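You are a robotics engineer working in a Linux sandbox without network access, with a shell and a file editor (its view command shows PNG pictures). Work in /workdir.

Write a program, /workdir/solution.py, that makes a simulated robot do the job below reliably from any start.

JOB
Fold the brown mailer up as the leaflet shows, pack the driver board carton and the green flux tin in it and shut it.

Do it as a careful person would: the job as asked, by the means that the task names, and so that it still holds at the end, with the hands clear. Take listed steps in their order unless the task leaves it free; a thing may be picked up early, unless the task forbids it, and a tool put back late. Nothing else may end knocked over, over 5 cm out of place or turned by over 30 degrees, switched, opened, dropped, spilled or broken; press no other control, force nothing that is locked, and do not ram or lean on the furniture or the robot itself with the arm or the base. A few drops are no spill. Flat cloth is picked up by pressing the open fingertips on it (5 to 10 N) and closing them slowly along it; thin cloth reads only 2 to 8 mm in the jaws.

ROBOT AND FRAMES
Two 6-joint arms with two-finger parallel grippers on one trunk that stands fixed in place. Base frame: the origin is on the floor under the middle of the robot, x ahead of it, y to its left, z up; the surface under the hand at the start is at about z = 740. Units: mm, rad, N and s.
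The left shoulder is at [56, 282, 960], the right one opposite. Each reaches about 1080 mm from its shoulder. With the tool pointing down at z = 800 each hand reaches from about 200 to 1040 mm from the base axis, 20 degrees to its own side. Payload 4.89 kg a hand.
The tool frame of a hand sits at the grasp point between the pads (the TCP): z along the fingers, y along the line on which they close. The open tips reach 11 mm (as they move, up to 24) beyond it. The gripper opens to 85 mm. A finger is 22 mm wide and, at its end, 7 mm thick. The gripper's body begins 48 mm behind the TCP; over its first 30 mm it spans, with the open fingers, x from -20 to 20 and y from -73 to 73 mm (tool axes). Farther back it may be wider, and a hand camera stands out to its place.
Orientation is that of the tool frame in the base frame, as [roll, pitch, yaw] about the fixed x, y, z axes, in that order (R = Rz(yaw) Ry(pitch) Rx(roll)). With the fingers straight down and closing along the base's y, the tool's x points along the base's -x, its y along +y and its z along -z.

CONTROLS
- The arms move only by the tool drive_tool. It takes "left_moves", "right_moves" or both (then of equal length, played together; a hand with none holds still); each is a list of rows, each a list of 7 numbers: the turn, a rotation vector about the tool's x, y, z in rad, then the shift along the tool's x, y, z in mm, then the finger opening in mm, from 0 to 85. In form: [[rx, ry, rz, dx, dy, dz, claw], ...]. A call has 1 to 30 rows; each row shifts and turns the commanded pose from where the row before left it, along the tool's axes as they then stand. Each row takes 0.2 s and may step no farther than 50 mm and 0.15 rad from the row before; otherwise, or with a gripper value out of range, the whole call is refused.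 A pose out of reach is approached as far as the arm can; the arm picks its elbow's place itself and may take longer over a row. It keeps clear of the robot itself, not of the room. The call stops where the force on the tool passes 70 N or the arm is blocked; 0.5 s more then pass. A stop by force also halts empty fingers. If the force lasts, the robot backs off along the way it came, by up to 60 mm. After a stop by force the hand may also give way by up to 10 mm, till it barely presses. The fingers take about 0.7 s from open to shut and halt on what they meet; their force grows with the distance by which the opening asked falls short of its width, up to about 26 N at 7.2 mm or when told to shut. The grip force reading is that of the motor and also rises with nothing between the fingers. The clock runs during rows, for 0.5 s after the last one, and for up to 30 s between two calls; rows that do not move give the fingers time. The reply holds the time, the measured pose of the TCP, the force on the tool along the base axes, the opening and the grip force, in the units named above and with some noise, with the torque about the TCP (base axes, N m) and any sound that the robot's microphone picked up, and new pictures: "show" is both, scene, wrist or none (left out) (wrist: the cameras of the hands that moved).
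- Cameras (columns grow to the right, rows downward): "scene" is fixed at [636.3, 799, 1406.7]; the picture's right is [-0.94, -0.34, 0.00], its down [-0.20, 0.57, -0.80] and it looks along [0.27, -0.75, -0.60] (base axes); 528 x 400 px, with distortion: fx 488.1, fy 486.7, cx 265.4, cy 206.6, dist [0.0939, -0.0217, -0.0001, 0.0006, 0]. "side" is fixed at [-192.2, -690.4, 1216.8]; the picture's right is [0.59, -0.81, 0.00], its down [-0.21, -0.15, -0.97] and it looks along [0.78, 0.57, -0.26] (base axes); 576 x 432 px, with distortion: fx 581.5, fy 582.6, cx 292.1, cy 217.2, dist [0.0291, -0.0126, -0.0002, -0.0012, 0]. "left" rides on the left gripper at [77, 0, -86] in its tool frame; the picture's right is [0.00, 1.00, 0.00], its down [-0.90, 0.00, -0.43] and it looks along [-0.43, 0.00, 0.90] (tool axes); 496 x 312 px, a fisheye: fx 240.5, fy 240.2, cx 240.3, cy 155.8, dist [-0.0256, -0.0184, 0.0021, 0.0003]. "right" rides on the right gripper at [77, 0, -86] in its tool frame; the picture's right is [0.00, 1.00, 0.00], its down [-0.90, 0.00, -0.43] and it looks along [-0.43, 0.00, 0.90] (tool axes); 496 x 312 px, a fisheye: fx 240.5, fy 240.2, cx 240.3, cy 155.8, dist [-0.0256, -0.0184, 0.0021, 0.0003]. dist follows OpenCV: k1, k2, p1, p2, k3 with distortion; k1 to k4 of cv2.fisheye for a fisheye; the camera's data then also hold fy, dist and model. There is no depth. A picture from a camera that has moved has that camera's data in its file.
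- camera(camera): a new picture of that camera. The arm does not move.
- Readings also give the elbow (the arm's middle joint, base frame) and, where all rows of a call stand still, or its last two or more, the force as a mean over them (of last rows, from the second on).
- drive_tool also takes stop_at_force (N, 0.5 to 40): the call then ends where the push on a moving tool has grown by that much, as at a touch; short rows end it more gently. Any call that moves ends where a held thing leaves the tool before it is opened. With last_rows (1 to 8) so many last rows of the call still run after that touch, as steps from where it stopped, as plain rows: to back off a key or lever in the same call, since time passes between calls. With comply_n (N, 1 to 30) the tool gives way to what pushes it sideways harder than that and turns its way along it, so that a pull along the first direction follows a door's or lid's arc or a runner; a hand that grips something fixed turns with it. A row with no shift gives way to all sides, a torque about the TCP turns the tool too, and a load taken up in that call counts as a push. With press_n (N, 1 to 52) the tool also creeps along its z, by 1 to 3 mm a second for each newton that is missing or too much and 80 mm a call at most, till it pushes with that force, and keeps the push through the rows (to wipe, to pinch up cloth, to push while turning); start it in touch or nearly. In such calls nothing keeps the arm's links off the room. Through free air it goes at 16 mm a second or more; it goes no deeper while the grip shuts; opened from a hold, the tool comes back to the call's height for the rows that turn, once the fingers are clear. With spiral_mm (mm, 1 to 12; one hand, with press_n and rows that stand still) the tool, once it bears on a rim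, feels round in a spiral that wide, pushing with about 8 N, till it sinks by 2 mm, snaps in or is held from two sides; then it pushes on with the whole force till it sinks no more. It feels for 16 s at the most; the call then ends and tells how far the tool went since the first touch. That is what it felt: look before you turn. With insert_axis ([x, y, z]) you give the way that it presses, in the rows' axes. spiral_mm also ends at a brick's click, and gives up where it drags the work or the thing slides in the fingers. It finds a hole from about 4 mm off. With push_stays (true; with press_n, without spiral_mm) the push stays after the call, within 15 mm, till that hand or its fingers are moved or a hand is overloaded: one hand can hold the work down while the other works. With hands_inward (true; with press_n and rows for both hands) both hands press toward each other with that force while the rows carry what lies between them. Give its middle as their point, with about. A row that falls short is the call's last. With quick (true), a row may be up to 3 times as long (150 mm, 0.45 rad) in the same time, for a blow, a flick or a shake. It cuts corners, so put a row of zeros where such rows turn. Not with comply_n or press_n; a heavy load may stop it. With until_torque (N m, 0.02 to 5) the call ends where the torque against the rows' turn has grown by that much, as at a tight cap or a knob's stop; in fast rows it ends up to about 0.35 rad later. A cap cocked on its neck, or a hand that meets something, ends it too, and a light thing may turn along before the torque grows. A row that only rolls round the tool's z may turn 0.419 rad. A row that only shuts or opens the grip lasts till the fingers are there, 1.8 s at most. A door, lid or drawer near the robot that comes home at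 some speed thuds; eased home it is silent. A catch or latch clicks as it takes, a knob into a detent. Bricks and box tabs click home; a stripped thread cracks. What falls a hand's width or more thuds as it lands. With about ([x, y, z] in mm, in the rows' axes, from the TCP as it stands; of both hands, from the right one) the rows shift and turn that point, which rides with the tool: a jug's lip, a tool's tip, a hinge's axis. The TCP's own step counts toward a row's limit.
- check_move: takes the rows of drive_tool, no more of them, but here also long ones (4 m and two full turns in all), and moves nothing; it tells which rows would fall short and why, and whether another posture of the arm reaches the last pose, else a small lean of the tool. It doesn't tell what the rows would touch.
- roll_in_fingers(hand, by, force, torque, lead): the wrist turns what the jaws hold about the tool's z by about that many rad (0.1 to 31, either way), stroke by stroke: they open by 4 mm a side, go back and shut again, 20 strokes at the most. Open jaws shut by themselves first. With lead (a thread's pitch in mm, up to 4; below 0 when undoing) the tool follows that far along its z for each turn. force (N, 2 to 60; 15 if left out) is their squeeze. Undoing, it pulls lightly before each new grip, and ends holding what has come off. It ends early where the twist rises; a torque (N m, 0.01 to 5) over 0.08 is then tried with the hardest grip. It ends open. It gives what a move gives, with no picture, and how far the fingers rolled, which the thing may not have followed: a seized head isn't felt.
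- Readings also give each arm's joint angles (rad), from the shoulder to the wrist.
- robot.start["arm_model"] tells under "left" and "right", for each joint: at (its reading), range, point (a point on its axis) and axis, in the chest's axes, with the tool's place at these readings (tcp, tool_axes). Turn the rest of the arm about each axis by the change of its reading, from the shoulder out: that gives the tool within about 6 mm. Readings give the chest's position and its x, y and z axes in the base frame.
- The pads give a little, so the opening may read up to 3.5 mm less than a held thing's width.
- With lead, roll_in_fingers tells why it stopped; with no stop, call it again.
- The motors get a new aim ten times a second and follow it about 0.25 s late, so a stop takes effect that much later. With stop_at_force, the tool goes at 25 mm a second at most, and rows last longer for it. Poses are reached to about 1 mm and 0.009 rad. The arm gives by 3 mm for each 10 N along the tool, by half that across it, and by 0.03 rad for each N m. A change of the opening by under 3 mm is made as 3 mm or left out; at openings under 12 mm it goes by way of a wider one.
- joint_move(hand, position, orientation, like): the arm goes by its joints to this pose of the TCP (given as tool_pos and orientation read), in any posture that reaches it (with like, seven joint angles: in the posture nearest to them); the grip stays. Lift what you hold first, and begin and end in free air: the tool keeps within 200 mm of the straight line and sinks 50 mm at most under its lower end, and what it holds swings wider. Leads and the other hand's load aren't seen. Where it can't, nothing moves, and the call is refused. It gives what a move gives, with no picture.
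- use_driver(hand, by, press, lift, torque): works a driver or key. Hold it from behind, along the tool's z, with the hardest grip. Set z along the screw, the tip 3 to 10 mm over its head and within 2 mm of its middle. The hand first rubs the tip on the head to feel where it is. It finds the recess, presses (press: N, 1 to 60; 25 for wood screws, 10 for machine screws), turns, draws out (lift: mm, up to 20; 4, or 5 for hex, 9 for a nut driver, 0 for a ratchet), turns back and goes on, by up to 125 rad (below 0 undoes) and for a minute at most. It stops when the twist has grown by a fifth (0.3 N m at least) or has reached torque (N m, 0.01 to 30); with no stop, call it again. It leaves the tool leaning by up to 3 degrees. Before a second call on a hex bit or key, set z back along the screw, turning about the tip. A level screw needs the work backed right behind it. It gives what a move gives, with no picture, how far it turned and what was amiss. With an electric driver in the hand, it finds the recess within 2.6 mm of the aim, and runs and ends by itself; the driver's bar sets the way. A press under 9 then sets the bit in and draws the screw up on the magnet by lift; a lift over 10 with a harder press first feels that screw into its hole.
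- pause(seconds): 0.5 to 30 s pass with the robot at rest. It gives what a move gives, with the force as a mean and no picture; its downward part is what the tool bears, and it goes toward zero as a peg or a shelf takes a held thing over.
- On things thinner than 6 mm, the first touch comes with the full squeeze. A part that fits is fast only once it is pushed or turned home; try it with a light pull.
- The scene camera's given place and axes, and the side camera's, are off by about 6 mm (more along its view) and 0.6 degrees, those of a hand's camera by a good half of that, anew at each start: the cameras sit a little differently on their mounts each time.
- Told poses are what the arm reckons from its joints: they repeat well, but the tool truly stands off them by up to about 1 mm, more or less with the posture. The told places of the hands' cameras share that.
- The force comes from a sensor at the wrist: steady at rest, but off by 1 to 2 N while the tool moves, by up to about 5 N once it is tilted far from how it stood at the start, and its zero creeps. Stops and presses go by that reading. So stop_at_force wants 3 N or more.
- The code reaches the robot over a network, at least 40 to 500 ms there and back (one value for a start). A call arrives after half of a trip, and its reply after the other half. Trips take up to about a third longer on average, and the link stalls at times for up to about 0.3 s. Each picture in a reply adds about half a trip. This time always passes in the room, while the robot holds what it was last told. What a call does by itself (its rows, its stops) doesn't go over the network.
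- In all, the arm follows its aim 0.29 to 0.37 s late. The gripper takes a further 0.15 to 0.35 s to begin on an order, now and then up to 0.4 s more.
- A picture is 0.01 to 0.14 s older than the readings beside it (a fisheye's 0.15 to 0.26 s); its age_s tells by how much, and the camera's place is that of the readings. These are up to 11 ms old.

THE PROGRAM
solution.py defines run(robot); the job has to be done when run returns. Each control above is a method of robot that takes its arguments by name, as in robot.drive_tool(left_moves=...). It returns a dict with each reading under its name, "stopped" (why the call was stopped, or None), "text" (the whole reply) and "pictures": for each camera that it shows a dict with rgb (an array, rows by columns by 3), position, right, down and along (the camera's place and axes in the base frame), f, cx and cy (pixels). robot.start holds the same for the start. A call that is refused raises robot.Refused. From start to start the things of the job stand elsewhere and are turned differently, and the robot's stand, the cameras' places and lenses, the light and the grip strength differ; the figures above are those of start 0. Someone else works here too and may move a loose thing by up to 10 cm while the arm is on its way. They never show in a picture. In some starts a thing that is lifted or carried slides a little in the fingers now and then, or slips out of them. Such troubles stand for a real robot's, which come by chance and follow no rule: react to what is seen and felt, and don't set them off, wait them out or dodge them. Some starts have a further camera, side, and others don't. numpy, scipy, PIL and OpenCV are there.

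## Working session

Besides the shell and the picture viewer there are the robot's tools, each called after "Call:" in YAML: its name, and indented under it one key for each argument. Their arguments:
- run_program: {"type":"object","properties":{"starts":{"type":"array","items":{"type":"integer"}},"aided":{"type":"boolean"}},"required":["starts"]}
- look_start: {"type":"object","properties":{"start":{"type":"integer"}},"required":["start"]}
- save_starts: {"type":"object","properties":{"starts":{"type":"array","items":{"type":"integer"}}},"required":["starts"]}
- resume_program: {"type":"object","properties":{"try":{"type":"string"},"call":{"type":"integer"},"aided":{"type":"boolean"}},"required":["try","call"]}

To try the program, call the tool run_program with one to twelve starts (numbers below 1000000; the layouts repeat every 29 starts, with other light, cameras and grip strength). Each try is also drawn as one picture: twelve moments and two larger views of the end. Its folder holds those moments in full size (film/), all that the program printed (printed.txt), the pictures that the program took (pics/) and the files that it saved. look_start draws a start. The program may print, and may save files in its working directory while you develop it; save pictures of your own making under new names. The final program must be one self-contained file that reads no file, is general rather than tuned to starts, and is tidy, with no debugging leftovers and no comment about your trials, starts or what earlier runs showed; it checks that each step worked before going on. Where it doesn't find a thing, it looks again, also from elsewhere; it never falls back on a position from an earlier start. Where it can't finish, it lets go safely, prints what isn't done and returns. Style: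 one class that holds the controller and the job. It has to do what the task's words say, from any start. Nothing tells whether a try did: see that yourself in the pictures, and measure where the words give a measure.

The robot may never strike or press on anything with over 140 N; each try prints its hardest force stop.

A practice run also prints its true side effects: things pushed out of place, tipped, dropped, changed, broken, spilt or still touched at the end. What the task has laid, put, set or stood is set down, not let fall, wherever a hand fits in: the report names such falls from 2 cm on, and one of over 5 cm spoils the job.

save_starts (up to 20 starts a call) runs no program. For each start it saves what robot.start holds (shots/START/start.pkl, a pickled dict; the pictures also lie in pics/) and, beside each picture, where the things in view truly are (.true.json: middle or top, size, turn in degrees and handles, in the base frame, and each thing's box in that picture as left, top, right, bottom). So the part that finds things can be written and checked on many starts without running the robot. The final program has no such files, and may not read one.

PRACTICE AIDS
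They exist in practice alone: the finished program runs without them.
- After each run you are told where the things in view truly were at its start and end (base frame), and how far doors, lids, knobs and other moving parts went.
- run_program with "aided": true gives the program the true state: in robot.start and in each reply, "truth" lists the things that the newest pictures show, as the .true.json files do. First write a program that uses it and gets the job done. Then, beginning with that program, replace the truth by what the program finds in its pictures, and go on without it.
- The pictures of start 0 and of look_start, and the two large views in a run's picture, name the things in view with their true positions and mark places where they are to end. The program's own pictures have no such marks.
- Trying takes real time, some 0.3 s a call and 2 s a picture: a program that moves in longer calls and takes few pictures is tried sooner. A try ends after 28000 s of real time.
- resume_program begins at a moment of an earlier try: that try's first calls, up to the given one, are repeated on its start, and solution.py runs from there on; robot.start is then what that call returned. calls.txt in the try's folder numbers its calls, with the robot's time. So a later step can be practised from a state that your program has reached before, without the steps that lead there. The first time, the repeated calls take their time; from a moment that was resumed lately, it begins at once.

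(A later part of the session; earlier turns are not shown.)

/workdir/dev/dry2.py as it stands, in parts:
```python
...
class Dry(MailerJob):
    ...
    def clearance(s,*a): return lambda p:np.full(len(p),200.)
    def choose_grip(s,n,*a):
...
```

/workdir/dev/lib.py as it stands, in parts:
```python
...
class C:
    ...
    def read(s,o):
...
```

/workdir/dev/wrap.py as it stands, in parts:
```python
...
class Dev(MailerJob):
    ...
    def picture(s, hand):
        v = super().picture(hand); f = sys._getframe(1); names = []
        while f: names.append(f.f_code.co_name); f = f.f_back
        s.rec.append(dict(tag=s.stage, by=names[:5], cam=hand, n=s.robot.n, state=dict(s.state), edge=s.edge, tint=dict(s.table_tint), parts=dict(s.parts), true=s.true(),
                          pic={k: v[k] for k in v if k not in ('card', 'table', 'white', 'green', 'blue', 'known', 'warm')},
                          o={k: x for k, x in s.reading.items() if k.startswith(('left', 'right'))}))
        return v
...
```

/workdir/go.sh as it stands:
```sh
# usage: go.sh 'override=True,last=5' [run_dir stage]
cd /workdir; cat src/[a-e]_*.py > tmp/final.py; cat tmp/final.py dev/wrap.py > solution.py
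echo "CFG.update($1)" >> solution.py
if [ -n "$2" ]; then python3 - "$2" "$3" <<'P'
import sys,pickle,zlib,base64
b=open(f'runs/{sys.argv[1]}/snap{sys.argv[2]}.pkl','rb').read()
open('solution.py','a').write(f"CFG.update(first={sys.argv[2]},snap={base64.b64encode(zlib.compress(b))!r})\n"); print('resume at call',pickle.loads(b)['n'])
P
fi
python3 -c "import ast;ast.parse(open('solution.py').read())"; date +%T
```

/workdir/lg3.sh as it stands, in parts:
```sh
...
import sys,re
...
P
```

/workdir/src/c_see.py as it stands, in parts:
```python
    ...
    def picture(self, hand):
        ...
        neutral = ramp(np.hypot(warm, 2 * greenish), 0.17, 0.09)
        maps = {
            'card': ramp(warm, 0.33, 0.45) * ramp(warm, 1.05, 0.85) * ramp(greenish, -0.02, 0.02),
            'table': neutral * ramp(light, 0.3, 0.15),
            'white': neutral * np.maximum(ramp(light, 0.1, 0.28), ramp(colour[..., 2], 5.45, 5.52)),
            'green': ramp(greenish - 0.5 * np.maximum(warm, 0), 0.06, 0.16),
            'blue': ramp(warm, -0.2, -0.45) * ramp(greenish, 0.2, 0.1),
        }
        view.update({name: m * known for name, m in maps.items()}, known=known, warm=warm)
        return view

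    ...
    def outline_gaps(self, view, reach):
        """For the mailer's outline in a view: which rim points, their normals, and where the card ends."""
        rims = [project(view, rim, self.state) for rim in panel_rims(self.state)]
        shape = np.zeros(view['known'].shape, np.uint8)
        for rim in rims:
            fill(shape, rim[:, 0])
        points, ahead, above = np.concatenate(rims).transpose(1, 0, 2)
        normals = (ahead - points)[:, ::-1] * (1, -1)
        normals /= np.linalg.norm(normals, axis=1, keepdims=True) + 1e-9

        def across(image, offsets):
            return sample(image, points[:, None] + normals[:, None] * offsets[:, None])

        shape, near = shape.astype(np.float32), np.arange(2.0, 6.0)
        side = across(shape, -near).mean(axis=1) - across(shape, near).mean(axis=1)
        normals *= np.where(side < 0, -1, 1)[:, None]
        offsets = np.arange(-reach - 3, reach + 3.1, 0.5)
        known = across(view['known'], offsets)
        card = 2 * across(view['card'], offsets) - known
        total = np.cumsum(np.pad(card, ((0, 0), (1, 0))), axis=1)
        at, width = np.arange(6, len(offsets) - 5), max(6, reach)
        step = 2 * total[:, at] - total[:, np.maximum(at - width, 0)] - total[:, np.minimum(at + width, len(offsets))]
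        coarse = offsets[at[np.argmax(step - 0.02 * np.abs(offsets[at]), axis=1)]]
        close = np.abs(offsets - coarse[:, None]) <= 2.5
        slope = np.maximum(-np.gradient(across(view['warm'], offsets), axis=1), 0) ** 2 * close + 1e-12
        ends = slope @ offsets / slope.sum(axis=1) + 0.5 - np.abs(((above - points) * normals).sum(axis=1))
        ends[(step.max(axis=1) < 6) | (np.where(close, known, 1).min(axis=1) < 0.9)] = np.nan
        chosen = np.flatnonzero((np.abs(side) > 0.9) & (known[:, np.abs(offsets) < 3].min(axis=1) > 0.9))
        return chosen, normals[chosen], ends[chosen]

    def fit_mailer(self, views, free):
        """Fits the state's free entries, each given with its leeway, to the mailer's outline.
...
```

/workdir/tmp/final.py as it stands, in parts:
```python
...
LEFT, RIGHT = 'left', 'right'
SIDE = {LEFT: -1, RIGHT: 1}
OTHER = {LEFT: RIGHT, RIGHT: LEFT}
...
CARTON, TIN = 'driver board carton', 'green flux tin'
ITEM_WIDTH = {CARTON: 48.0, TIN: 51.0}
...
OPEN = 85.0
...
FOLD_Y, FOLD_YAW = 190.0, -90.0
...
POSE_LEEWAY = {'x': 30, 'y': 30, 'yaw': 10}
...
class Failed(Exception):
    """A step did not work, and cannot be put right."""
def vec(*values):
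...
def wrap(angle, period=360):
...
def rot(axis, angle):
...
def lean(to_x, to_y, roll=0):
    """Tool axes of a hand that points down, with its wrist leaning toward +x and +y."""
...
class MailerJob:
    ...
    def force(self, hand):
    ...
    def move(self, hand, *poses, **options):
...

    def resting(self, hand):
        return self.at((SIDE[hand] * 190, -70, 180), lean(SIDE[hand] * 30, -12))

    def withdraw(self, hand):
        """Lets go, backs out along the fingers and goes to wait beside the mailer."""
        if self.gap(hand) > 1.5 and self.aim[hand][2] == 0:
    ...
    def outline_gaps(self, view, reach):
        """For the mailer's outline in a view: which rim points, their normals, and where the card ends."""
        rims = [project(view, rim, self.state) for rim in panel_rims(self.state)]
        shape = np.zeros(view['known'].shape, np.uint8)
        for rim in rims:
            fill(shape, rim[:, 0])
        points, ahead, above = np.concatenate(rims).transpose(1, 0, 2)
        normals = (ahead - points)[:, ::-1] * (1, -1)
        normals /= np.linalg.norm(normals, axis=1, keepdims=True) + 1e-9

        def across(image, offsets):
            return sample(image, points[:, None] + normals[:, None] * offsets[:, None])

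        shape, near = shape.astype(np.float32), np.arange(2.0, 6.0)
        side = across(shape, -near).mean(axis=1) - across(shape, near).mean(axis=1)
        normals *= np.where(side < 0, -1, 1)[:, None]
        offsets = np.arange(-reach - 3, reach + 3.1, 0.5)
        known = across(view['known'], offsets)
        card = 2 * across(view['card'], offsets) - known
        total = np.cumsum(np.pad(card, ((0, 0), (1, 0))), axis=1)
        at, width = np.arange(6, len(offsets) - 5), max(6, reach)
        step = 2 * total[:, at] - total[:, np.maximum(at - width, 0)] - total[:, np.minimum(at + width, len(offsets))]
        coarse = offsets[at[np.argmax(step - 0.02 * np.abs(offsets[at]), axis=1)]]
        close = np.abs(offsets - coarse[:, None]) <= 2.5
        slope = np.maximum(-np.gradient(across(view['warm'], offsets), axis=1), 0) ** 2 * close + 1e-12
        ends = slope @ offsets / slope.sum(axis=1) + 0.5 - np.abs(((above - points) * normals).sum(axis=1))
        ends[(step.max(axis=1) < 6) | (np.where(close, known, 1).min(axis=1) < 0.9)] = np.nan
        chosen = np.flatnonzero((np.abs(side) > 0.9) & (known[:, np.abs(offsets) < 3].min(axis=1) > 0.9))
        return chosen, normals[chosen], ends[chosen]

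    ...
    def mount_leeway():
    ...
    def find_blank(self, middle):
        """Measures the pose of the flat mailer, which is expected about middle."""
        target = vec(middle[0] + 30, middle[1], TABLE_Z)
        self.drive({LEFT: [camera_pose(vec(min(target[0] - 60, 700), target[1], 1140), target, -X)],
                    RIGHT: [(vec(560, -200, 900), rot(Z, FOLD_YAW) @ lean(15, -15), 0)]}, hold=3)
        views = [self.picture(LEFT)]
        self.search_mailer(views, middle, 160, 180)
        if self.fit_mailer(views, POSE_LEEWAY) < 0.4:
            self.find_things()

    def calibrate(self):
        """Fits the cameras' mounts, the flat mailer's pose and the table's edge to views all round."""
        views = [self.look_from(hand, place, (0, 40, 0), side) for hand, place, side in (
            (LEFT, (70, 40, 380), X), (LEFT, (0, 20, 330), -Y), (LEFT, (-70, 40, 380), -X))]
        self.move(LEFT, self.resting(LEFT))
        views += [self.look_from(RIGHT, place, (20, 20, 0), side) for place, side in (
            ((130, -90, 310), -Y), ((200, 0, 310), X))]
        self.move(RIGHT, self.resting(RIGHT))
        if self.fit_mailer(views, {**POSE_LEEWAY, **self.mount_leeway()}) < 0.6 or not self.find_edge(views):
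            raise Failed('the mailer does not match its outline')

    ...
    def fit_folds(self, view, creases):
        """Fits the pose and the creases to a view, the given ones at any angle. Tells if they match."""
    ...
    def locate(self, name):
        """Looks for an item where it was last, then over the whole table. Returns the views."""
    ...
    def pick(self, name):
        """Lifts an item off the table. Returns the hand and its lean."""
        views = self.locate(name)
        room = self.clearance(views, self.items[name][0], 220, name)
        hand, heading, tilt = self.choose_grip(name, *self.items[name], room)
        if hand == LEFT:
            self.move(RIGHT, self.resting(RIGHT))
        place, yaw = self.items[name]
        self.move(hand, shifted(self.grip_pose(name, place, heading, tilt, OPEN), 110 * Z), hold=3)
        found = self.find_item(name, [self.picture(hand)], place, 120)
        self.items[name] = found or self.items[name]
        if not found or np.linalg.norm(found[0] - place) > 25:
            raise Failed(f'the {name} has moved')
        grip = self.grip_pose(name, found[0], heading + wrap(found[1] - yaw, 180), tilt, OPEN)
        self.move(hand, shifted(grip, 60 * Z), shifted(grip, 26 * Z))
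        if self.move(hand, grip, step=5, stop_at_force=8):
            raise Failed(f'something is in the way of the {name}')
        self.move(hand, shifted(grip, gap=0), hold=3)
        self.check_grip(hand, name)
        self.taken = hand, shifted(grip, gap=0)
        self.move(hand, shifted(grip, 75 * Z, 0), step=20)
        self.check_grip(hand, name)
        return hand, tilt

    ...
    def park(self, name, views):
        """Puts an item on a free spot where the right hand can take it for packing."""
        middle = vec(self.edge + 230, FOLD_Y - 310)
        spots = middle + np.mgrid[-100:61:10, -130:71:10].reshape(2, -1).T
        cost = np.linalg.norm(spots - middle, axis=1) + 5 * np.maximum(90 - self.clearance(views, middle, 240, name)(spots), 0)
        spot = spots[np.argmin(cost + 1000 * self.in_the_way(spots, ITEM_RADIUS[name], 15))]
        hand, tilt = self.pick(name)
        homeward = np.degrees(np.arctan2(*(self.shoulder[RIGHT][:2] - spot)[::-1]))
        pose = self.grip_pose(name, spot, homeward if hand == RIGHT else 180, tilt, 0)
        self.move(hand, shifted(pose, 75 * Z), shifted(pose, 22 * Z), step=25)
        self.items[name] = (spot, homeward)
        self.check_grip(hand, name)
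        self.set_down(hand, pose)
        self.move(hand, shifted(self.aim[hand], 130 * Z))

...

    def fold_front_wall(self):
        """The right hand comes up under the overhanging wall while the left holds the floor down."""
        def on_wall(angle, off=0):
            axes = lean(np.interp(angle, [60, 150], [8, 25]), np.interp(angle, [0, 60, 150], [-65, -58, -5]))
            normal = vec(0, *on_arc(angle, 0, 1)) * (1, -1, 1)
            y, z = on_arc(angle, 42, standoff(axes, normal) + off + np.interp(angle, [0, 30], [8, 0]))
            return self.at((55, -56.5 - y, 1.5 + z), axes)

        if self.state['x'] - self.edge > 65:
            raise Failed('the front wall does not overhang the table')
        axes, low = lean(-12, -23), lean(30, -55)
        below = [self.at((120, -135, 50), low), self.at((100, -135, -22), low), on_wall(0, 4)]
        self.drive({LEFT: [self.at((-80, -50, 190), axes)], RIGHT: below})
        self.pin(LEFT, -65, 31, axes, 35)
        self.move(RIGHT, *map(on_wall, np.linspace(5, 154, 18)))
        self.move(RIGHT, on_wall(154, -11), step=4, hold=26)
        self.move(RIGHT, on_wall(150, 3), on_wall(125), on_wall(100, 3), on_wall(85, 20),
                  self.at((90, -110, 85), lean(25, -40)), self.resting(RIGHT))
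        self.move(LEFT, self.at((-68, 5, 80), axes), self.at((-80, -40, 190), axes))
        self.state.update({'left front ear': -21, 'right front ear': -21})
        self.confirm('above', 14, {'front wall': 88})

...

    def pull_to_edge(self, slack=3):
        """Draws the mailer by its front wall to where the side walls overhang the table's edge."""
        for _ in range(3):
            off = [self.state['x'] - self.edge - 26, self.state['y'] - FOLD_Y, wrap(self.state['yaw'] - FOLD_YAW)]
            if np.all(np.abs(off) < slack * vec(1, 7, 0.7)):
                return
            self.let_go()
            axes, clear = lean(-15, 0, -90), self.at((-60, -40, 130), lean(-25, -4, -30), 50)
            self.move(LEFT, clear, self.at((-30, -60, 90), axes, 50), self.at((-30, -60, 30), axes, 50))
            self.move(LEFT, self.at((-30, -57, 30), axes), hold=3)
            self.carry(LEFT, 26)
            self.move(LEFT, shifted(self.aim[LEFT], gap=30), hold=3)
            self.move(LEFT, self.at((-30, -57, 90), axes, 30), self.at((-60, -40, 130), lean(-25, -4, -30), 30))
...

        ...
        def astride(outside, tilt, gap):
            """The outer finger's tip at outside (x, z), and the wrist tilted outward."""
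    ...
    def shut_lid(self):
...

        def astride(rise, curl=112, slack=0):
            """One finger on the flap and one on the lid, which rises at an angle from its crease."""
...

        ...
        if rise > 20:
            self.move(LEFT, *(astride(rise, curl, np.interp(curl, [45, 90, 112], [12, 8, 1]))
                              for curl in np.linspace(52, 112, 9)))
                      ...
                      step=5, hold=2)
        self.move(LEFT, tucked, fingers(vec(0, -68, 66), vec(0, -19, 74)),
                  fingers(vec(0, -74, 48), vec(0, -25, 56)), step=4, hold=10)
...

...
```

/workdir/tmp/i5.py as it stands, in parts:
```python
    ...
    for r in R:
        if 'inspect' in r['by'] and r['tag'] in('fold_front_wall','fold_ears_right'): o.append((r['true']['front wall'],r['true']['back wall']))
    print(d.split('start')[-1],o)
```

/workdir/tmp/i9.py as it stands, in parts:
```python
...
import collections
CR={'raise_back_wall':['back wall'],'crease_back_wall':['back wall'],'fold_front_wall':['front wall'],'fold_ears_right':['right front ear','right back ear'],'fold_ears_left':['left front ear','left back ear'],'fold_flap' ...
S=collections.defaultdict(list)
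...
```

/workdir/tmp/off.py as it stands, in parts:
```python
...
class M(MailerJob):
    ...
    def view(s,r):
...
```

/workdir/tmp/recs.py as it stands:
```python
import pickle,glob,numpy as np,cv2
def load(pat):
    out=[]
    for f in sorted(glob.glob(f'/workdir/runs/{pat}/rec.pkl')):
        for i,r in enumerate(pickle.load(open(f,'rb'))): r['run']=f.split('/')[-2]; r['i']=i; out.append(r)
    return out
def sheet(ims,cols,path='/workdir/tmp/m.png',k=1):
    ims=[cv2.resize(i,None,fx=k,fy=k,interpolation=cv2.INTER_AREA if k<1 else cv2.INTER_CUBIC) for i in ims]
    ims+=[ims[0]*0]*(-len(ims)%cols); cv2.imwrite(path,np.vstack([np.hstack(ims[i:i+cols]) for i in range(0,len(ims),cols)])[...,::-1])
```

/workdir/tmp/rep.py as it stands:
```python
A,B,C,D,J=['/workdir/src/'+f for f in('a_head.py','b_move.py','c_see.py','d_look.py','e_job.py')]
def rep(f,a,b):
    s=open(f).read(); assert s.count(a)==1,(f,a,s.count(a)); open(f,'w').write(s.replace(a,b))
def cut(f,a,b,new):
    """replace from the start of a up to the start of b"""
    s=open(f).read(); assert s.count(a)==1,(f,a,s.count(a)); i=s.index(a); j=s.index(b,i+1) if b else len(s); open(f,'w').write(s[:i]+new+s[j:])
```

View /workdir/tmp/m.png

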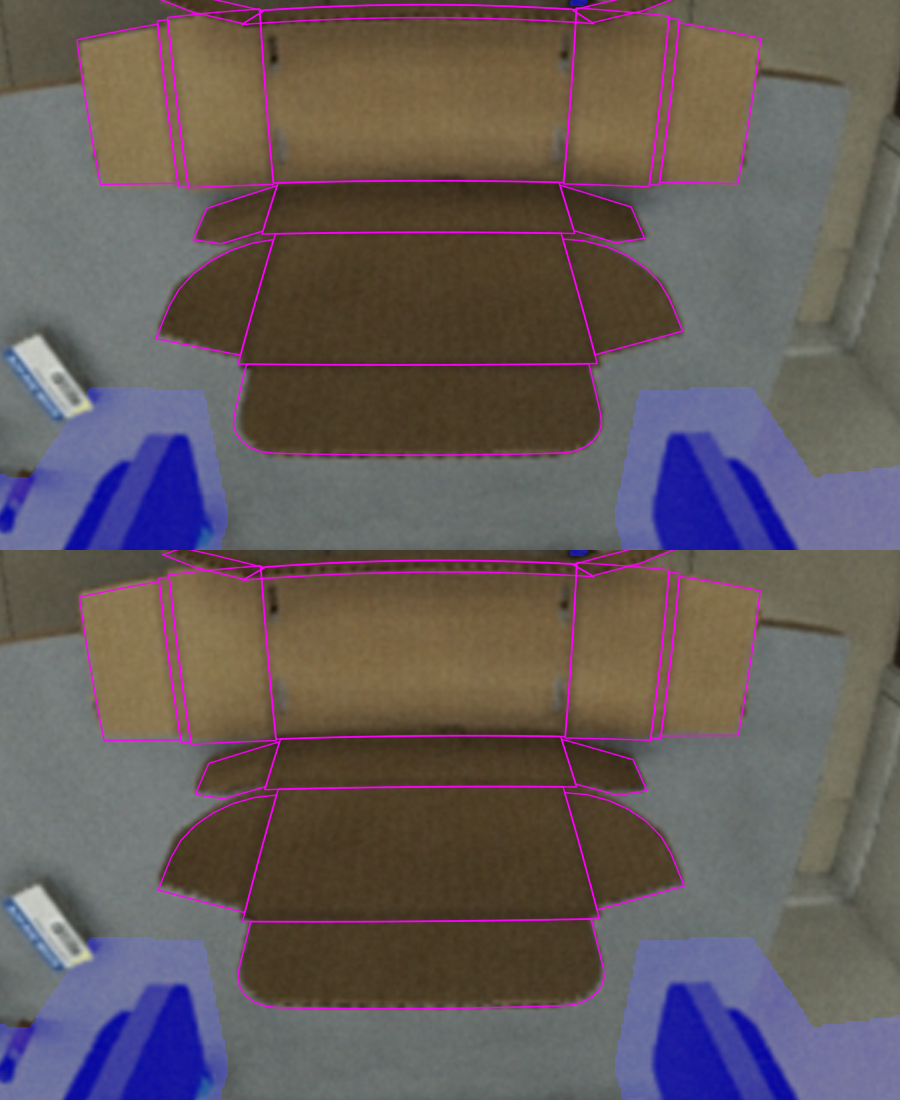

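```bash
cd /workdir/tmp; cat > j2.py <<'P'
from off import *
import collections
by=collections.defaultdict(list)
for pat in ('045_*','048_*'):
  for r in load(pat): by[r['run']].append(r)
for run,R in by.items():
    out=[]
    for tag in ('pull_to_edge','pack_carton'):
        rs=[r for r in R if r['tag']==tag and 'inspect' in r['by']]
        if not rs: continue
        r=rs[0]; m=M(r); v=m.view(r); t=r['true']; s0=dict(m.state); m.fit_folds(v,[]); 
        out.append(f"{tag[:4]} carry {s0['x']-t['x']:5.1f} {s0['y']-t['y']:5.1f} {wrap(s0['yaw']-t['yaw']):4.1f} fit {m.state['x']-t['x']:5.1f} {m.state['y']-t['y']:5.1f} {wrap(m.state['yaw']-t['yaw']):4.1f}")
    print(run[:3],run[9:].ljust(3),' | '.join(out),'mz',round(m.state['left',2],1),'edge',round(r['edge'],1))
P
python3 j2.py
```

```text
045 1   pull carry   1.4  -1.0  0.0 fit  -0.6  -0.5 -0.7 | pack carry   1.4   0.0  0.0 fit  -1.2   0.5 -0.1 mz 4.2 edge 583.4
045 10  pull carry   0.3   0.0  0.0 fit  -2.0  -0.1 -0.3 | pack carry  -0.7  -1.0  0.0 fit  -2.0   0.1  0.4 mz -3.9 edge 585.3
045 11  pull carry  -0.4  -1.0  0.0 fit  -1.7  -1.3  0.3 | pack carry  -1.4  -2.0  0.0 fit  -2.4  -0.8  0.4 mz 3.8 edge 635.6
045 12  pull carry   1.2   1.0  0.0 fit  -0.1   0.8 -0.2 mz -5.4 edge 635.2
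045 2   pull carry   0.1   1.0  0.0 fit  -1.1   0.7 -0.5 | pack carry   0.1  -1.0  0.0 fit  -0.8   1.0 -0.4 mz 5.8 edge 634.1
045 4   pull carry   1.8   0.0  0.0 fit   0.2   0.0 -0.1 | pack carry   0.8   3.0  0.0 fit  -0.6  -0.6  0.1 mz -1.6 edge 584.8
045 5   pull carry   0.8  -2.0  0.0 fit  -1.2  -1.8  0.3 mz 0.8 edge 583.8
045 6   pull carry  -0.2  -1.0  0.0 fit  -2.9  -0.8 -0.2 mz 0.1 edge 582.8
045 7   pull carry   1.8   0.0  0.0 fit  -0.5   0.6 -0.4 | pack carry  -0.2  -1.0  0.0 fit  -1.3   1.2 -0.3 mz -5.9 edge 584.8
045 8   pull carry  -0.0  -1.0  0.0 fit  -1.5  -0.7  0.2 | pack carry  -0.0   0.0  0.0 fit  -1.3   0.6  0.2 mz 5.1 edge 586.0
048 12  pull carry  -0.0   0.0  0.0 fit  -0.6  -0.4 -0.2 | pack carry   2.0   2.0  0.0 fit  -0.7   0.5  0.1 mz -5.2 edge 635.0
048 14  pull carry   0.6  -1.0  0.0 fit  -2.5  -1.2 -0.4 mz -4.0 edge 584.6
048 15  pull carry  -1.1   0.0  0.0 fit  -3.2  -0.0  0.1 | pack carry  -0.1   1.0  0.0 fit  -2.3   0.5  0.2 mz 3.4 edge 582.9
048 16  pull carry   0.4   2.0  0.0 fit  -1.7   1.2 -0.2 | pack carry  -0.6  -1.0  0.0 fit  -1.9   1.8 -0.0 mz 3.0 edge 584.4
048 17   mz 3.0 edge 584.4
048 18  pull carry   1.6   0.0  0.0 fit  -0.1   0.0 -0.1 | pack carry  -0.4  -1.0  0.0 fit  -1.3  -0.2 -0.1 mz -3.4 edge 633.6
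048 19  pull carry   0.7   1.0  0.0 fit  -0.7   1.5  0.1 | pack carry  -1.3   1.0  0.0 fit  -1.8   2.3 -0.5 mz 3.1 edge 634.7
048 21  pull carry  -0.0  -1.0  0.0 fit  -2.2  -1.4 -0.3 | pack carry  -0.0  -1.0  0.0 fit  -1.6  -0.2  0.2 mz -6.6 edge 585.0
048 22  pull carry   1.0  -2.0  0.0 fit  -0.2  -2.3  0.0 | pack carry  -0.0   1.0  0.0 fit  -1.1  -0.9  0.5 mz -2.3 edge 585.0
048 23  pull carry   0.4   0.0  0.0 fit  -1.4   0.8  0.3 | pack carry  -2.6  -1.0  0.0 fit  -2.6   1.6 -0.3 mz 4.0 edge 634.4
048 24  pull carry   2.0   0.0  0.0 fit   0.1   0.4  0.2 | pack carry   1.0   2.0  0.0 fit  -0.3  -0.2  0.1 mz -7.3 edge 588.0
048 5   pull carry   0.7  -1.0  0.0 fit  -1.7  -1.2 -0.2 | pack carry   0.7  -2.0  0.0 fit  -2.2  -1.6  0.2 mz 0.8 edge 583.7
```

```bash
cd /workdir/tmp; cat > j3.py <<'P'
from off import *
import collections,inspect as I,textwrap
src=open('/workdir/src/c_see.py').read()
def variant(mode,off):
    s=src.replace("slope.sum(axis=1) + 0.5 -",f"slope.sum(axis=1) + {off} -")
    if mode=='lin': s=s.replace("known=known, warm=warm)","known=known, warm=np.exp(red) - np.exp(blue + np.float32(tint[0])))")
    d={}; exec('class V(M):\n'+s,globals(),d); return d['V']
by=collections.defaultdict(list)
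for pat in ('045_*','048_*'):
  for r in load(pat): by[r['run']].append(r)
def run(V):
  S=collections.defaultdict(list)
  for run,R in by.items():
    cal=[r for r in R if 'calibrate' in r['by']][-5:]
    if len(cal)<5: continue
    m=V(cal[0]); vs=[m.view(r) for r in cal]; sh=m.fit_mailer(vs,{**POSE_LEEWAY,**m.mount_leeway()}); mounts={k:m.state[k] for k in m.mount_leeway()}; t=cal[0]['true']
    S['cal'].append([m.state['x']-t['x'],m.state['y']-t['y'],sh*100,0])
    for tag in ('fold_front_wall','pull_to_edge','fold_ears_right','fold_ears_left','fold_wing_left','fold_wing_right','pack_carton','pack_tin'):
        rs=[r for r in R if r['tag']==tag and 'inspect' in r['by']]
        if not rs: continue
        r=rs[0]; m=V(r); m.state.update(mounts); v=m.view(r); t=r['true']; s0=dict(m.state); m.fit_folds(v,[]); s=dict(m.state)
        S[tag].append([s['x']-t['x'],s['y']-t['y'],100*m.fit_mailer([v],POSE_LEEWAY),s['x']-s0['x']])
  for k,a in S.items(): a=np.array(a); print('  ',k.ljust(16),len(a),a.mean(0),a.std(0))
for a in sys.argv[1:]:
    mode,off=a.split(','); print(a); run(variant(mode,off))
P
time python3 j3.py log,0.5 lin,0 lin,0.3
```

```text
log,0.5
   cal              21 [-0.2 -0.  91.7  0. ] [0.8 0.7 1.5 0. ]
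   fold_front_wall  21 [-0.9 -0.5 79.7  4.1] [0.9 1.  4.2 0.9]
   pull_to_edge     21 [-1.2 -0.3 80.4 -1.8] [1.  1.  4.6 0.6]
   fold_ears_right  20 [-0.3  0.1 90.5  1.8] [0.9 1.2 3.  0.8]
   fold_ears_left   17 [-0.2 -0.5 97.1  0.9] [0.8 1.  1.6 0.6]
   fold_wing_left   17 [-0.1 -0.2 85.8  1.6] [0.6 1.1 5.7 1. ]
   fold_wing_right  17 [-0.2 -0.4 93.2 -0.2] [1.  1.4 3.3 0.4]
   pack_carton      17 [-1.5  0.3 91.7 -1.4] [0.7 1.  2.5 0.8]
   pack_tin         17 [-1.4  0.1 93.1 -0.1] [0.8 1.1 2.5 0.3]
lin,0
   cal              21 [-0.4 -0.  93.4  0. ] [0.8 0.7 1.1 0. ]
   fold_front_wall  21 [-0.7 -0.3 84.3  4.3] [0.9 0.8 3.4 0.8]
   pull_to_edge     21 [-0.7 -0.2 85.  -1.3] [1.  0.9 3.6 0.7]
   fold_ears_right  20 [-0.2  0.2 91.2  1.9] [0.8 1.3 3.3 0.7]
   fold_ears_left   17 [-0.1 -1.5 93.7  1. ] [0.8 1.  2.8 0.6]
   fold_wing_left   17 [-0.4 -0.5 84.9  1.3] [0.5 1.  4.7 0.8]
   fold_wing_right  17 [-0.4 -0.4 90.7 -0.4] [0.9 1.4 3.  0.4]
   pack_carton      17 [-0.6  0.1 96.4 -0.5] [0.6 0.7 2.  0.7]
   pack_tin         17 [-0.6 -0.1 96.9  0.8] [0.7 0.8 1.9 0.2]
lin,0.3
   cal              21 [-0.3 -0.  94.2  0. ] [0.8 0.7 1.3 0. ]
   fold_front_wall  21 [-0.8 -0.3 84.4  4.2] [0.9 0.8 3.4 0.8]
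   pull_to_edge     21 [-0.8 -0.1 84.8 -1.4] [1.  0.9 3.5 0.6]
   fold_ears_right  20 [-0.2 -0.2 91.1  1.9] [0.9 1.3 3.6 0.7]
   fold_ears_left   17 [-0.2 -1.1 93.5  0.8] [0.8 1.  2.7 0.6]
   fold_wing_left   17 [-0.3 -0.2 86.1  1.4] [0.5 1.  5.1 0.9]
   fold_wing_right  17 [-0.4 -0.7 90.8 -0.4] [1.  1.4 2.6 0.4]
   pack_carton      17 [-0.9  0.3 93.1 -0.8] [0.6 0.8 2.9 0.7]
   pack_tin         17 [-0.8  0.2 94.1  0.5] [0.7 1.  2.7 0.2]
real	8m53.576s
user	8m35.604s
sys	0m11.867s
```

```bash
cd /workdir/tmp; cat > e60.py <<'P'
from rep import *
rep(C,"known=known, warm=warm)","known=known,\n                    tinge=np.exp(red) - np.exp(blue + np.float32(tint[0])))")
rep(C,"across(view['warm'], offsets)","across(view['tinge'], offsets)")
rep(C,"slope.sum(axis=1) + 0.5 -","slope.sum(axis=1) + 0.2 -")
rep(B,"""    def resting(self, hand):
""","""    def resting(self, hand):
        \"\"\"Where a hand waits: in front of the table, and beside the mailer once that is at its edge.\"\"\"
        if not self.at_edge:
            return vec(560, 100 - SIDE[hand] * 300, 910), rot(Z, FOLD_YAW) @ lean(SIDE[hand] * 15, -15), 0
""")
rep(D,"RIGHT: [(vec(560, -200, 900), rot(Z, FOLD_YAW) @ lean(15, -15), 0)]}","RIGHT: [self.resting(RIGHT)]}")
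cut(J,"        views = self.locate(name)\n        room = self.clearance(views, self.items[name][0], 220, name)\n        hand, heading","        place, yaw = self.items[name]","""        views = self.locate(name)
        if name == CARTON and np.linalg.norm(self.items[TIN][0] - self.items[CARTON][0]) < 80:
            self.park(TIN, views)
            views = self.locate(name)
        room = self.clearance(views, self.items[name][0], 220, name)
        hand, heading, tilt = self.choose_grip(name, *self.items[name], room)
        self.move(OTHER[hand], self.resting(OTHER[hand]))
""")
rep(J,"heading + wrap(found[1] - yaw, 180), tilt, OPEN)","heading + wrap(found[1] - yaw, 180), tilt, ITEM_WIDTH[name] + 26)")
rep(J,"np.mgrid[-100:61:10, -130:71:10]","np.mgrid[-100:91:10, -130:141:10]")
rep(J,"def pull_to_edge(self, slack=3):","def pull_to_edge(self, slack=5):")
rep(J,"def astride(rise, curl=112, slack=0):","def astride(rise, curl=120, slack=0):")
cut(J,"            self.move(LEFT, *(astride(rise, curl, np.interp(curl","        self.move(LEFT, tucked,","""            unloaded = self.force(LEFT)
            self.move(LEFT, *(astride(rise, curl, np.interp(curl, [45, 90, 120], [12, 8, 1]))
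                              for curl in np.linspace(52, 120, 10)))
            self.move(LEFT, *(astride(angle) for angle in np.r_[86:49:-4, 47:31:-3, 30:19:-2] if angle < rise),
                      step=5, hold=2)
            if np.linalg.norm(self.force(LEFT) - unloaded) > 10:
                raise Failed('the flap has caught on the front wall')
""")
P
python3 e60.py; cd ..; sed -i "s/'known', 'warm')/'known', 'tinge')/" dev/wrap.py; ./go.sh 'tol=3' 048_start23 16; for n in 0 9 17 22 28; do python3 dev/dry2.py $n; done
```

```text
resume at call 203
18:55:49
The mailer is folded, packed and shut.
0 dry 213 calls 573 s [('ton', 'r', 22.0), ('ton', 'r', 22.0), ('ton', 'r', 22.0), ('tin', 'r', 22.0), ('tin', 'r', 22.0)]
The mailer is folded, packed and shut.
9 dry 209 calls 551 s [('ton', 'r', 29), ('ton', 'r', 22.0), ('ton', 'r', 22.0), ('tin', 'r', 36), ('tin', 'r', 36), ('tin', 'r', 22.0)]
The mailer is folded, packed and shut.
17 dry 215 calls 566 s [('ton', 'r', 22.0), ('ton', 'r', 22.0), ('tin', 'r', 22.0), ('ton', 'r', 22.0), ('tin', 'r', 22.0), ('tin', 'r', 22.0)]
The mailer is folded, packed and shut.
22 dry 205 calls 565 s [('ton', 'r', 22.0), ('ton', 'r', 22.0), ('tin', 'r', 22.0), ('tin', 'r', 22.0)]
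The mailer is folded, packed and shut.
28 dry 236 calls 615 s [('tin', 'r', 22.0), ('ton', 'r', 36), ('ton', 'r', 36), ('tin', 'r', 22.0), ('ton', 'r', 22.0), ('tin', 'r', 22.0), ('tin', 'r', 22.0)]
```

Call:
resume_program:
  try: "048_start23"
  call: 203
  aided: true

```text
start 23: the program ran to its end; ended at 573 s after 14 calls; force stops 0; side effects: none; picture: runs/049_start23/film.png
truly, at the start (base frame, mm): brown mailer middle [756.0, 135.0, 741.0], turned -72.0 degrees; driver board carton middle [724.0, -169.0, 748.0], turned 91.0 degrees; brown mailer inside top [759.0, 136.0, 743.0], turned -72.0 degrees; green flux tin middle [974.0, -172.0, 748.0], turned -19.0 degrees; brown mailer left front ear middle [640.0, 218.0, 741.0], turned to -0.0 degrees (shut 90.0, open 0.0); brown mailer right front ear middle [711.0, 0.0, 741.0], turned to -0.0 degrees (shut 90.0, open 0.0); brown mailer front wall middle [675.0, 108.0, 741.0], turned to 0.0 degrees (shut 90.0, open 0.0); brown mailer left wall top middle [708.0, 282.0, 741.0], turned to -0.0 degrees (shut 90.0, open 0.0); brown mailer left outer wall middle [718.0, 251.0, 741.0], turned to -0.0 degrees (shut 90.0, open 0.0); brown mailer left inner wall middle [698.0, 312.0, 741.0], turned to 0.0 degrees (shut 90.0, open 0.0); brown mailer right inner wall middle [813.0, -43.0, 741.0], turned to 0.0 degrees (shut 90.0, open 0.0); duster middle [749.0, -426.0, 757.0], its own corners [[815.0, -336.0, 741.0], [849.0, -431.0, 746.0], [680.0, -438.0, 749.0], [695.0, -349.0, 741.0]], 25% lying open; brown mailer right wall top middle [803.0, -13.0, 741.0], turned to 0.0 degrees (shut 90.0, open 0.0); brown mailer right outer wall middle [793.0, 18.0, 741.0], turned to -0.0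 degrees (shut 90.0, open 0.0); brown mailer left back ear middle [800.0, 270.0, 741.0], turned to 0.0 degrees (shut 90.0, open 0.0)
truly, at the end (base frame, mm): brown mailer middle [737.0, 186.0, 741.0], turned -90.0 degrees; driver board carton middle [733.0, 224.0, 751.0], turned 0.0 degrees; brown mailer inside top [741.0, 186.0, 743.0], turned -90.0 degrees; green flux tin middle [735.0, 153.0, 751.0], turned -34.0 degrees; brown mailer right wall top middle [737.0, 96.0, 799.0], turned to 91.0 degrees (shut 90.0, open 0.0); brown mailer left wall top middle [737.0, 277.0, 800.0], turned to 89.5 degrees (shut 90.0, open 0.0); brown mailer right front ear middle [705.0, 96.0, 770.0], turned to 89.5 degrees (shut 90.0, open 0.0); brown mailer left front ear middle [705.0, 277.0, 770.0], turned to 89.5 degrees (shut 90.0, open 0.0); brown mailer right outer wall middle [737.0, 93.0, 771.0], turned to 89.5 degrees (shut 90.0, open 0.0); brown mailer left outer wall middle [737.0, 280.0, 771.0], turned to 89.5 degrees (shut 90.0, open 0.0); brown mailer right lid wing middle [738.0, 107.0, 776.0], turned to 96.7 degrees (shut 90.0, open 0.0); brown mailer right inner wall middle [737.0, 100.0, 771.0], turned to 88.3 degrees (shut 90.0, open 0.0); brown mailer left lid wing middle [738.0, 267.0, 776.0], turned to 94.4 degrees (shut 90.0, open 0.0); brown mailer left inner wall middle [737.0, 273.0, 771.0], turned to 89.8 degrees (shut 90.0, open 0.0); brown mailer right back ear middle [768.0, 96.0, 769.0], turned to 89.5 degrees (shut 90.0, open 0.0); brown mailer left back ear middle [768.0, 277.0, 769.0], turned to 89.5 degrees (shut 90.0, open 0.0)
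truly, parts that move: brown mailer left front ear turns from 90 (shut) to 0 (open) degrees: -0 at the start, -39 to 157.1 on the way, 89.5 at the end; brown mailer right front ear turns from 90 (shut) to 0 (open) degrees: -0 at the start, -39 to 158.7 on the way, 89.5 at the end; brown mailer front wall turns from 90 (shut) to 0 (open) degrees: 0 at the start, -2.5 to 149.6 on the way, 89.1 at the end; brown mailer left wall top turns from 90 (shut) to 0 (open) degrees: -0 at the start, -0.1 to 99 on the way, 89.5 at the end; brown mailer left outer wall turns from 90 (shut) to 0 (open) degrees: -0 at the start, -0 to 90.2 on the way, 89.5 at the end; brown mailer left inner wall turns from 90 (shut) to 0 (open) degrees: 0 at the start, 0 to 108.9 on the way, 89.8 at the end; brown mailer right inner wall turns from 90 (shut) to 0 (open) degrees: 0 at the start, 0 to 109 on the way, 88.3 at the end; brown mailer right wall top turns from 90 (shut) to 0 (open) degrees: 0 at the start, -1.3 to 98.5 on the way, 91 at the end
The mailer is folded, packed and shut.
```

```bash
cd /workdir; ./lg3.sh 049_start23 16 16; ./go.sh 'tol=3'
```

```text
## 16 shut_lid call 0 523s
1 _lid:1151 R(98 -0 62)g0 box(1 2 1)0.2 lwt=90
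2 _lid:1153 R(98 -0 59)g0F(-0 -3 21) box(1 2 1)0.2
3 _lid:1156 L(-0 60 196)g30 RF(1 -4 25) box(1 2 1)0.2
4 _lid:1159 L(0 45 156)g34F(0 -0 6) RF(0 -4 24) box(1 2 1)0.2 l=5 fp=115
6 _lid:1161 L(-1 -23 74)g46F(-0 -4 3) RF(0 -2 24) box(1 2 1)0.2 l=69 fp=111
7 _lid:1165 L(-2 -50 52)g50F(-1 2 3) RF(1 -2 24) box(1 2 1)0.2 l=91 fp=88
8 _lid:1167 L(-1 -67 111)g50 RF(1 -2 24) box(1 2 1)0.2
9 draw:327 R(124 -0 124)g0 box(1 2 1)0.2
10 draw:329 R(189 -71 180)g0 box(1 2 1)0.2
11 _lid:1169 L(-191 -70 180)g0 box(1 2 1)0.2
12 look:561 L(-213 -15 95)g85 box(1 2 1)0.2
# look True 0.89 {'l': 90, 'fp': 90} E=102 box(1 1 1)0.1 lwt=90
14 _lid:1171 L(-190 -71 181)g0 box(1 1 1)0.1
## end 573s {'lfe': 90, 'rfe': 90, 'fw': 89, 'lwt': 90, 'low': 90, 'liw': 90, 'riw': 88, 'rwt': 91, 'row': 90, 'lbe': 90, 'bw': 91, 'lW': 94, 'rbe': 90, 'l': 91, 'rW': 97
19:15:43
```

Call:
run_program:
  starts: [0,3,6,9,13,14,17,20,25,26,27,28]
  aided: true

```text
start 0: the program ran to its end; ended at 753 s after 262 calls; force stops 0; side effects: none; picture: runs/050_start0/film.png
truly, at the start (base frame, mm): brown mailer middle [824.0, 223.0, 741.0], turned 135.0 degrees; driver board carton middle [660.0, -75.0, 748.0], turned 8.0 degrees; brown mailer inside top [821.0, 220.0, 743.0], turned 135.0 degrees; green flux tin middle [816.0, -208.0, 748.0], turned -89.0 degrees; duster middle [699.0, -276.0, 757.0], its own corners [[765.0, -186.0, 741.0], [799.0, -281.0, 746.0], [630.0, -288.0, 749.0], [645.0, -199.0, 741.0]], 25% lying open; brown mailer right back ear middle [683.0, 244.0, 741.0], turned to 0.0 degrees (shut 90.0, open 0.0); brown mailer right lid wing middle [630.0, 174.0, 741.0], turned to 0.0 degrees (shut 90.0, open 0.0); brown mailer right inner wall middle [691.0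, 354.0, 741.0], turned to 0.0 degrees (shut 90.0, open 0.0); brown mailer right wall top middle [714.0, 332.0, 741.0], turned to 0.0 degrees (shut 90.0, open 0.0); brown mailer right outer wall middle [737.0, 309.0, 741.0], turned to -0.0 degrees (shut 90.0, open 0.0); green wax stick middle [890.0, -240.0, 775.0], turned -90.0 degrees; blue polishing block middle [890.0, -310.0, 766.0], turned -90.0 degrees; brown mailer lid middle [704.0, 102.0, 741.0], turned to -0.0 degrees (shut 90.0, open 0.0); brown mailer back wall middle [763.0, 162.0, 741.0], turned to -0.0 degrees (shut 90.0, open 0.0); brown mailer tuck flap middle [648.0, 45.0, 741.0], turned to -0.0 degrees (shut 90.0, open 0.0); brown mailer left lid wing middle [777.0, 29.0, 741.0], turned to 0.0 degrees (shut 90.0, open 0.0)
truly, at the end (base frame, mm): brown mailer middle [685.0, 183.0, 741.0], turned -90.0 degrees; driver board carton middle [686.0, 220.0, 751.0], turned 0.0 degrees; brown mailer inside top [689.0, 183.0, 743.0], turned -90.0 degrees; green flux tin middle [683.0, 149.0, 751.0], turned -103.0 degrees; brown mailer right wall top middle [685.0, 93.0, 800.0], turned to 88.7 degrees (shut 90.0, open 0.0); brown mailer left wall top middle [686.0, 273.0, 799.0], turned to 91.7 degrees (shut 90.0, open 0.0); brown mailer right front ear middle [653.0, 93.0, 770.0], turned to 89.5 degrees (shut 90.0, open 0.0); brown mailer left front ear middle [654.0, 273.0, 770.0], turned to 89.5 degrees (shut 90.0, open 0.0); brown mailer right outer wall middle [685.0, 89.0, 771.0], turned to 89.5 degrees (shut 90.0, open 0.0); brown mailer left outer wall middle [686.0, 277.0, 771.0], turned to 89.5 degrees (shut 90.0, open 0.0); brown mailer right inner wall middle [685.0, 97.0, 771.0], turned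 to 90.6 degrees (shut 90.0, open 0.0); brown mailer left lid wing middle [686.0, 263.0, 776.0], turned to 96.5 degrees (shut 90.0, open 0.0); brown mailer right lid wing middle [686.0, 104.0, 776.0], turned to 98.5 degrees (shut 90.0, open 0.0); brown mailer left inner wall middle [686.0, 269.0, 771.0], turned to 87.6 degrees (shut 90.0, open 0.0); brown mailer right back ear middle [716.0, 93.0, 769.0], turned to 89.5 degrees (shut 90.0, open 0.0); brown mailer left back ear middle [717.0, 273.0, 769.0], turned to 89.5 degrees (shut 90.0, open 0.0)
truly, parts that move: brown mailer right back ear turns from 90 (shut) to 0 (open) degrees: 0 at the start, -41.4 to 151.1 on the way, 89.5 at the end; brown mailer right lid wing turns from 90 (shut) to 0 (open) degrees: 0 at the start, 0 to 170.3 on the way, 98.5 at the end; brown mailer right inner wall turns from 90 (shut) to 0 (open) degrees: 0 at the start, 0 to 108 on the way, 90.6 at the end; brown mailer right wall top turns from 90 (shut) to 0 (open) degrees: 0 at the start, -1.3 to 98.6 on the way, 88.7 at the end; brown mailer right outer wall turns from 90 (shut) to 0 (open) degrees: -0 at the start, -0.1 to 90.4 on the way, 89.5 at the end; brown mailer lid turns from 90 (shut) to 0 (open) degrees: -0 at the start, -8 to 91 on the way, 91 at the end; brown mailer back wall turns from 90 (shut) to 0 (open) degrees: -0 at the start, -0.8 to 152 on the way, 91.3 at the end; brown mailer tuck flap turns from 90 (shut) to 0 (open) degrees: -0 at the start, -0 to 116.4 on the way, 88.6 at the end
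The mailer is folded, packed and shut.

start 3: the program ran to its end; ended at 592 s after 219 calls; force stops 0; side effects: none; picture: runs/050_start3/film.png
truly, at the start (base frame, mm): brown mailer middle [785.0, 204.0, 741.0], turned -89.0 degrees; driver board carton middle [734.0, -98.0, 748.0], turned -85.0 degrees; brown mailer inside top [789.0, 204.0, 743.0], turned -89.0 degrees; green flux tin middle [921.0, -22.0, 748.0], turned -5.0 degrees; duster middle [749.0, -226.0, 757.0], its own corners [[815.0, -136.0, 741.0], [849.0, -231.0, 746.0], [680.0, -238.0, 749.0], [695.0, -149.0, 741.0]], 25% lying open; brown mailer left front ear middle [699.0, 318.0, 741.0], turned to -0.0 degrees (shut 90.0, open 0.0); brown mailer front wall middle [699.0, 204.0, 741.0], turned to 0.0 degrees (shut 90.0, open 0.0); brown mailer left outer wall middle [783.0, 327.0, 741.0], turned to -0.0 degrees (shut 90.0, open 0.0); brown mailer left wall top middle [783.0, 359.0, 741.0], turned to 0.0 degrees (shut 90.0, open 0.0); brown mailer left inner wall middle [783.0, 391.0, 741.0], turned to 0.0 degrees (shut 90.0, open 0.0); brown mailer right inner wall middle [787.0, 18.0, 741.0], turned to 0.0 degrees (shut 90.0, open 0.0); brown mailer right front ear middle [702.0, 89.0, 741.0], turned to -0.0 degrees (shut 90.0, open 0.0); brown mailer right wall top middle [786.0, 50.0, 741.0], turned to 0.0 degrees (shut 90.0, open 0.0); green wax stick middle [940.0, -190.0, 775.0], turned -90.0 degrees; brown mailer left back ear middle [868.0, 320.0, 741.0], turned to 0.0 degrees (shut 90.0, open 0.0); blue polishing block middle [940.0, -260.0, 766.0], turned -90.0 degrees
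truly, at the end (base frame, mm): brown mailer middle [735.0, 187.0, 741.0], turned -90.0 degrees; driver board carton middle [733.0, 223.0, 751.0], turned -179.0 degrees; brown mailer inside top [739.0, 187.0, 743.0], turned -90.0 degrees; green flux tin middle [736.0, 151.0, 751.0], turned -34.0 degrees; brown mailer left wall top middle [735.0, 277.0, 799.0], turned to 92.1 degrees (shut 90.0, open 0.0); brown mailer right wall top middle [736.0, 96.0, 799.0], turned to 91.4 degrees (shut 90.0, open 0.0); brown mailer left front ear middle [703.0, 277.0, 770.0], turned to 89.5 degrees (shut 90.0, open 0.0); brown mailer right front ear middle [704.0, 96.0, 770.0], turned to 89.5 degrees (shut 90.0, open 0.0); brown mailer left outer wall middle [735.0, 280.0, 771.0], turned to 89.5 degrees (shut 90.0, open 0.0); brown mailer right outer wall middle [736.0, 93.0, 771.0], turned to 89.5 degrees (shut 90.0, open 0.0); brown mailer left lid wing middle [735.0, 267.0, 777.0], turned to 94.7 degrees (shut 90.0, open 0.0); brown mailer left inner wall middle [735.0, 273.0, 771.0], turned to 87.2 degrees (shut 90.0, open 0.0); brown mailer right lid wing middle [736.0, 107.0, 777.0], turned to 96.0 degrees (shut 90.0, open 0.0); brown mailer right inner wall middle [736.0, 100.0, 771.0], turned to 87.9 degrees (shut 90.0, open 0.0); brown mailer left back ear middle [766.0, 277.0, 769.0], turned to 89.5 degrees (shut 90.0, open 0.0); brown mailer right back ear middle [767.0, 97.0, 769.0], turned to 89.5 degrees (shut 90.0, open 0.0)
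truly, parts that move: brown mailer left front ear turns from 90 (shut) to 0 (open) degrees: -0 at the start, -47 to 154.7 on the way, 89.5 at the end; brown mailer front wall turns from 90 (shut) to 0 (open) degrees: 0 at the start, -2.4 to 151.6 on the way, 89.1 at the end; brown mailer left outer wall turns from 90 (shut) to 0 (open) degrees: -0 at the start, -0 to 90.3 on the way, 89.5 at the end; brown mailer left wall top turns from 90 (shut) to 0 (open) degrees: 0 at the start, 0 to 99.2 on the way, 92.1 at the end; brown mailer left inner wall turns from 90 (shut) to 0 (open) degrees: 0 at the start, 0 to 107.1 on the way, 87.2 at the end; brown mailer right inner wall turns from 90 (shut) to 0 (open) degrees: 0 at the start, 0 to 104.9 on the way, 87.9 at the end; brown mailer right front ear turns from 90 (shut) to 0 (open) degrees: -0 at the start, -47 to 153 on the way, 89.5 at the end; brown mailer right wall top turns from 90 (shut) to 0 (open) degrees: 0 at the start, -1.3 to 98.7 on the way, 91.4 at the end
The mailer is folded, packed and shut.

start 6: the program ran to its end; ended at 565 s after 219 calls; force stops 0; side effects: none; picture: runs/050_start6/film.png
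truly, at the start (base frame, mm): brown mailer middle [730.0, 256.0, 741.0], turned -108.0 degrees; driver board carton middle [731.0, -113.0, 748.0], turned 2.0 degrees; brown mailer inside top [734.0, 255.0, 743.0], turned -108.0 degrees; green flux tin middle [879.0, -75.0, 748.0], turned 126.0 degrees; duster middle [699.0, -276.0, 757.0], its own corners [[765.0, -186.0, 741.0], [799.0, -281.0, 746.0], [630.0, -288.0, 749.0], [645.0, -199.0, 741.0]], 25% lying open; brown mailer left front ear middle [686.0, 392.0, 741.0], turned to -0.0 degrees (shut 90.0, open 0.0); brown mailer left inner wall middle [788.0, 434.0, 741.0], turned to 0.0 degrees (shut 90.0, open 0.0); brown mailer left wall top middle [778.0, 403.0, 741.0], turned to 0.0 degrees (shut 90.0, open 0.0); brown mailer left outer wall middle [768.0, 373.0, 741.0], turned to -0.0 degrees (shut 90.0, open 0.0); brown mailer right inner wall middle [672.0, 79.0, 741.0], turned to 0.0 degrees (shut 90.0, open 0.0); brown mailer front wall middle [649.0, 283.0, 741.0], turned to 0.0 degrees (shut 90.0, open 0.0); brown mailer right wall top middle [681.0, 109.0, 741.0], turned to 0.0 degrees (shut 90.0, open 0.0); brown mailer left back ear middle [846.0, 339.0, 741.0], turned to 0.0 degrees (shut 90.0, open 0.0); brown mailer right outer wall middle [692.0, 140.0, 741.0], turned to -0.0 degrees (shut 90.0, open 0.0); brown mailer right front ear middle [614.0, 174.0, 741.0], turned to -0.0 degrees (shut 90.0, open 0.0); brown mailer back wall middle [811.0, 230.0, 741.0], turned to -0.0 degrees (shut 90.0, open 0.0)
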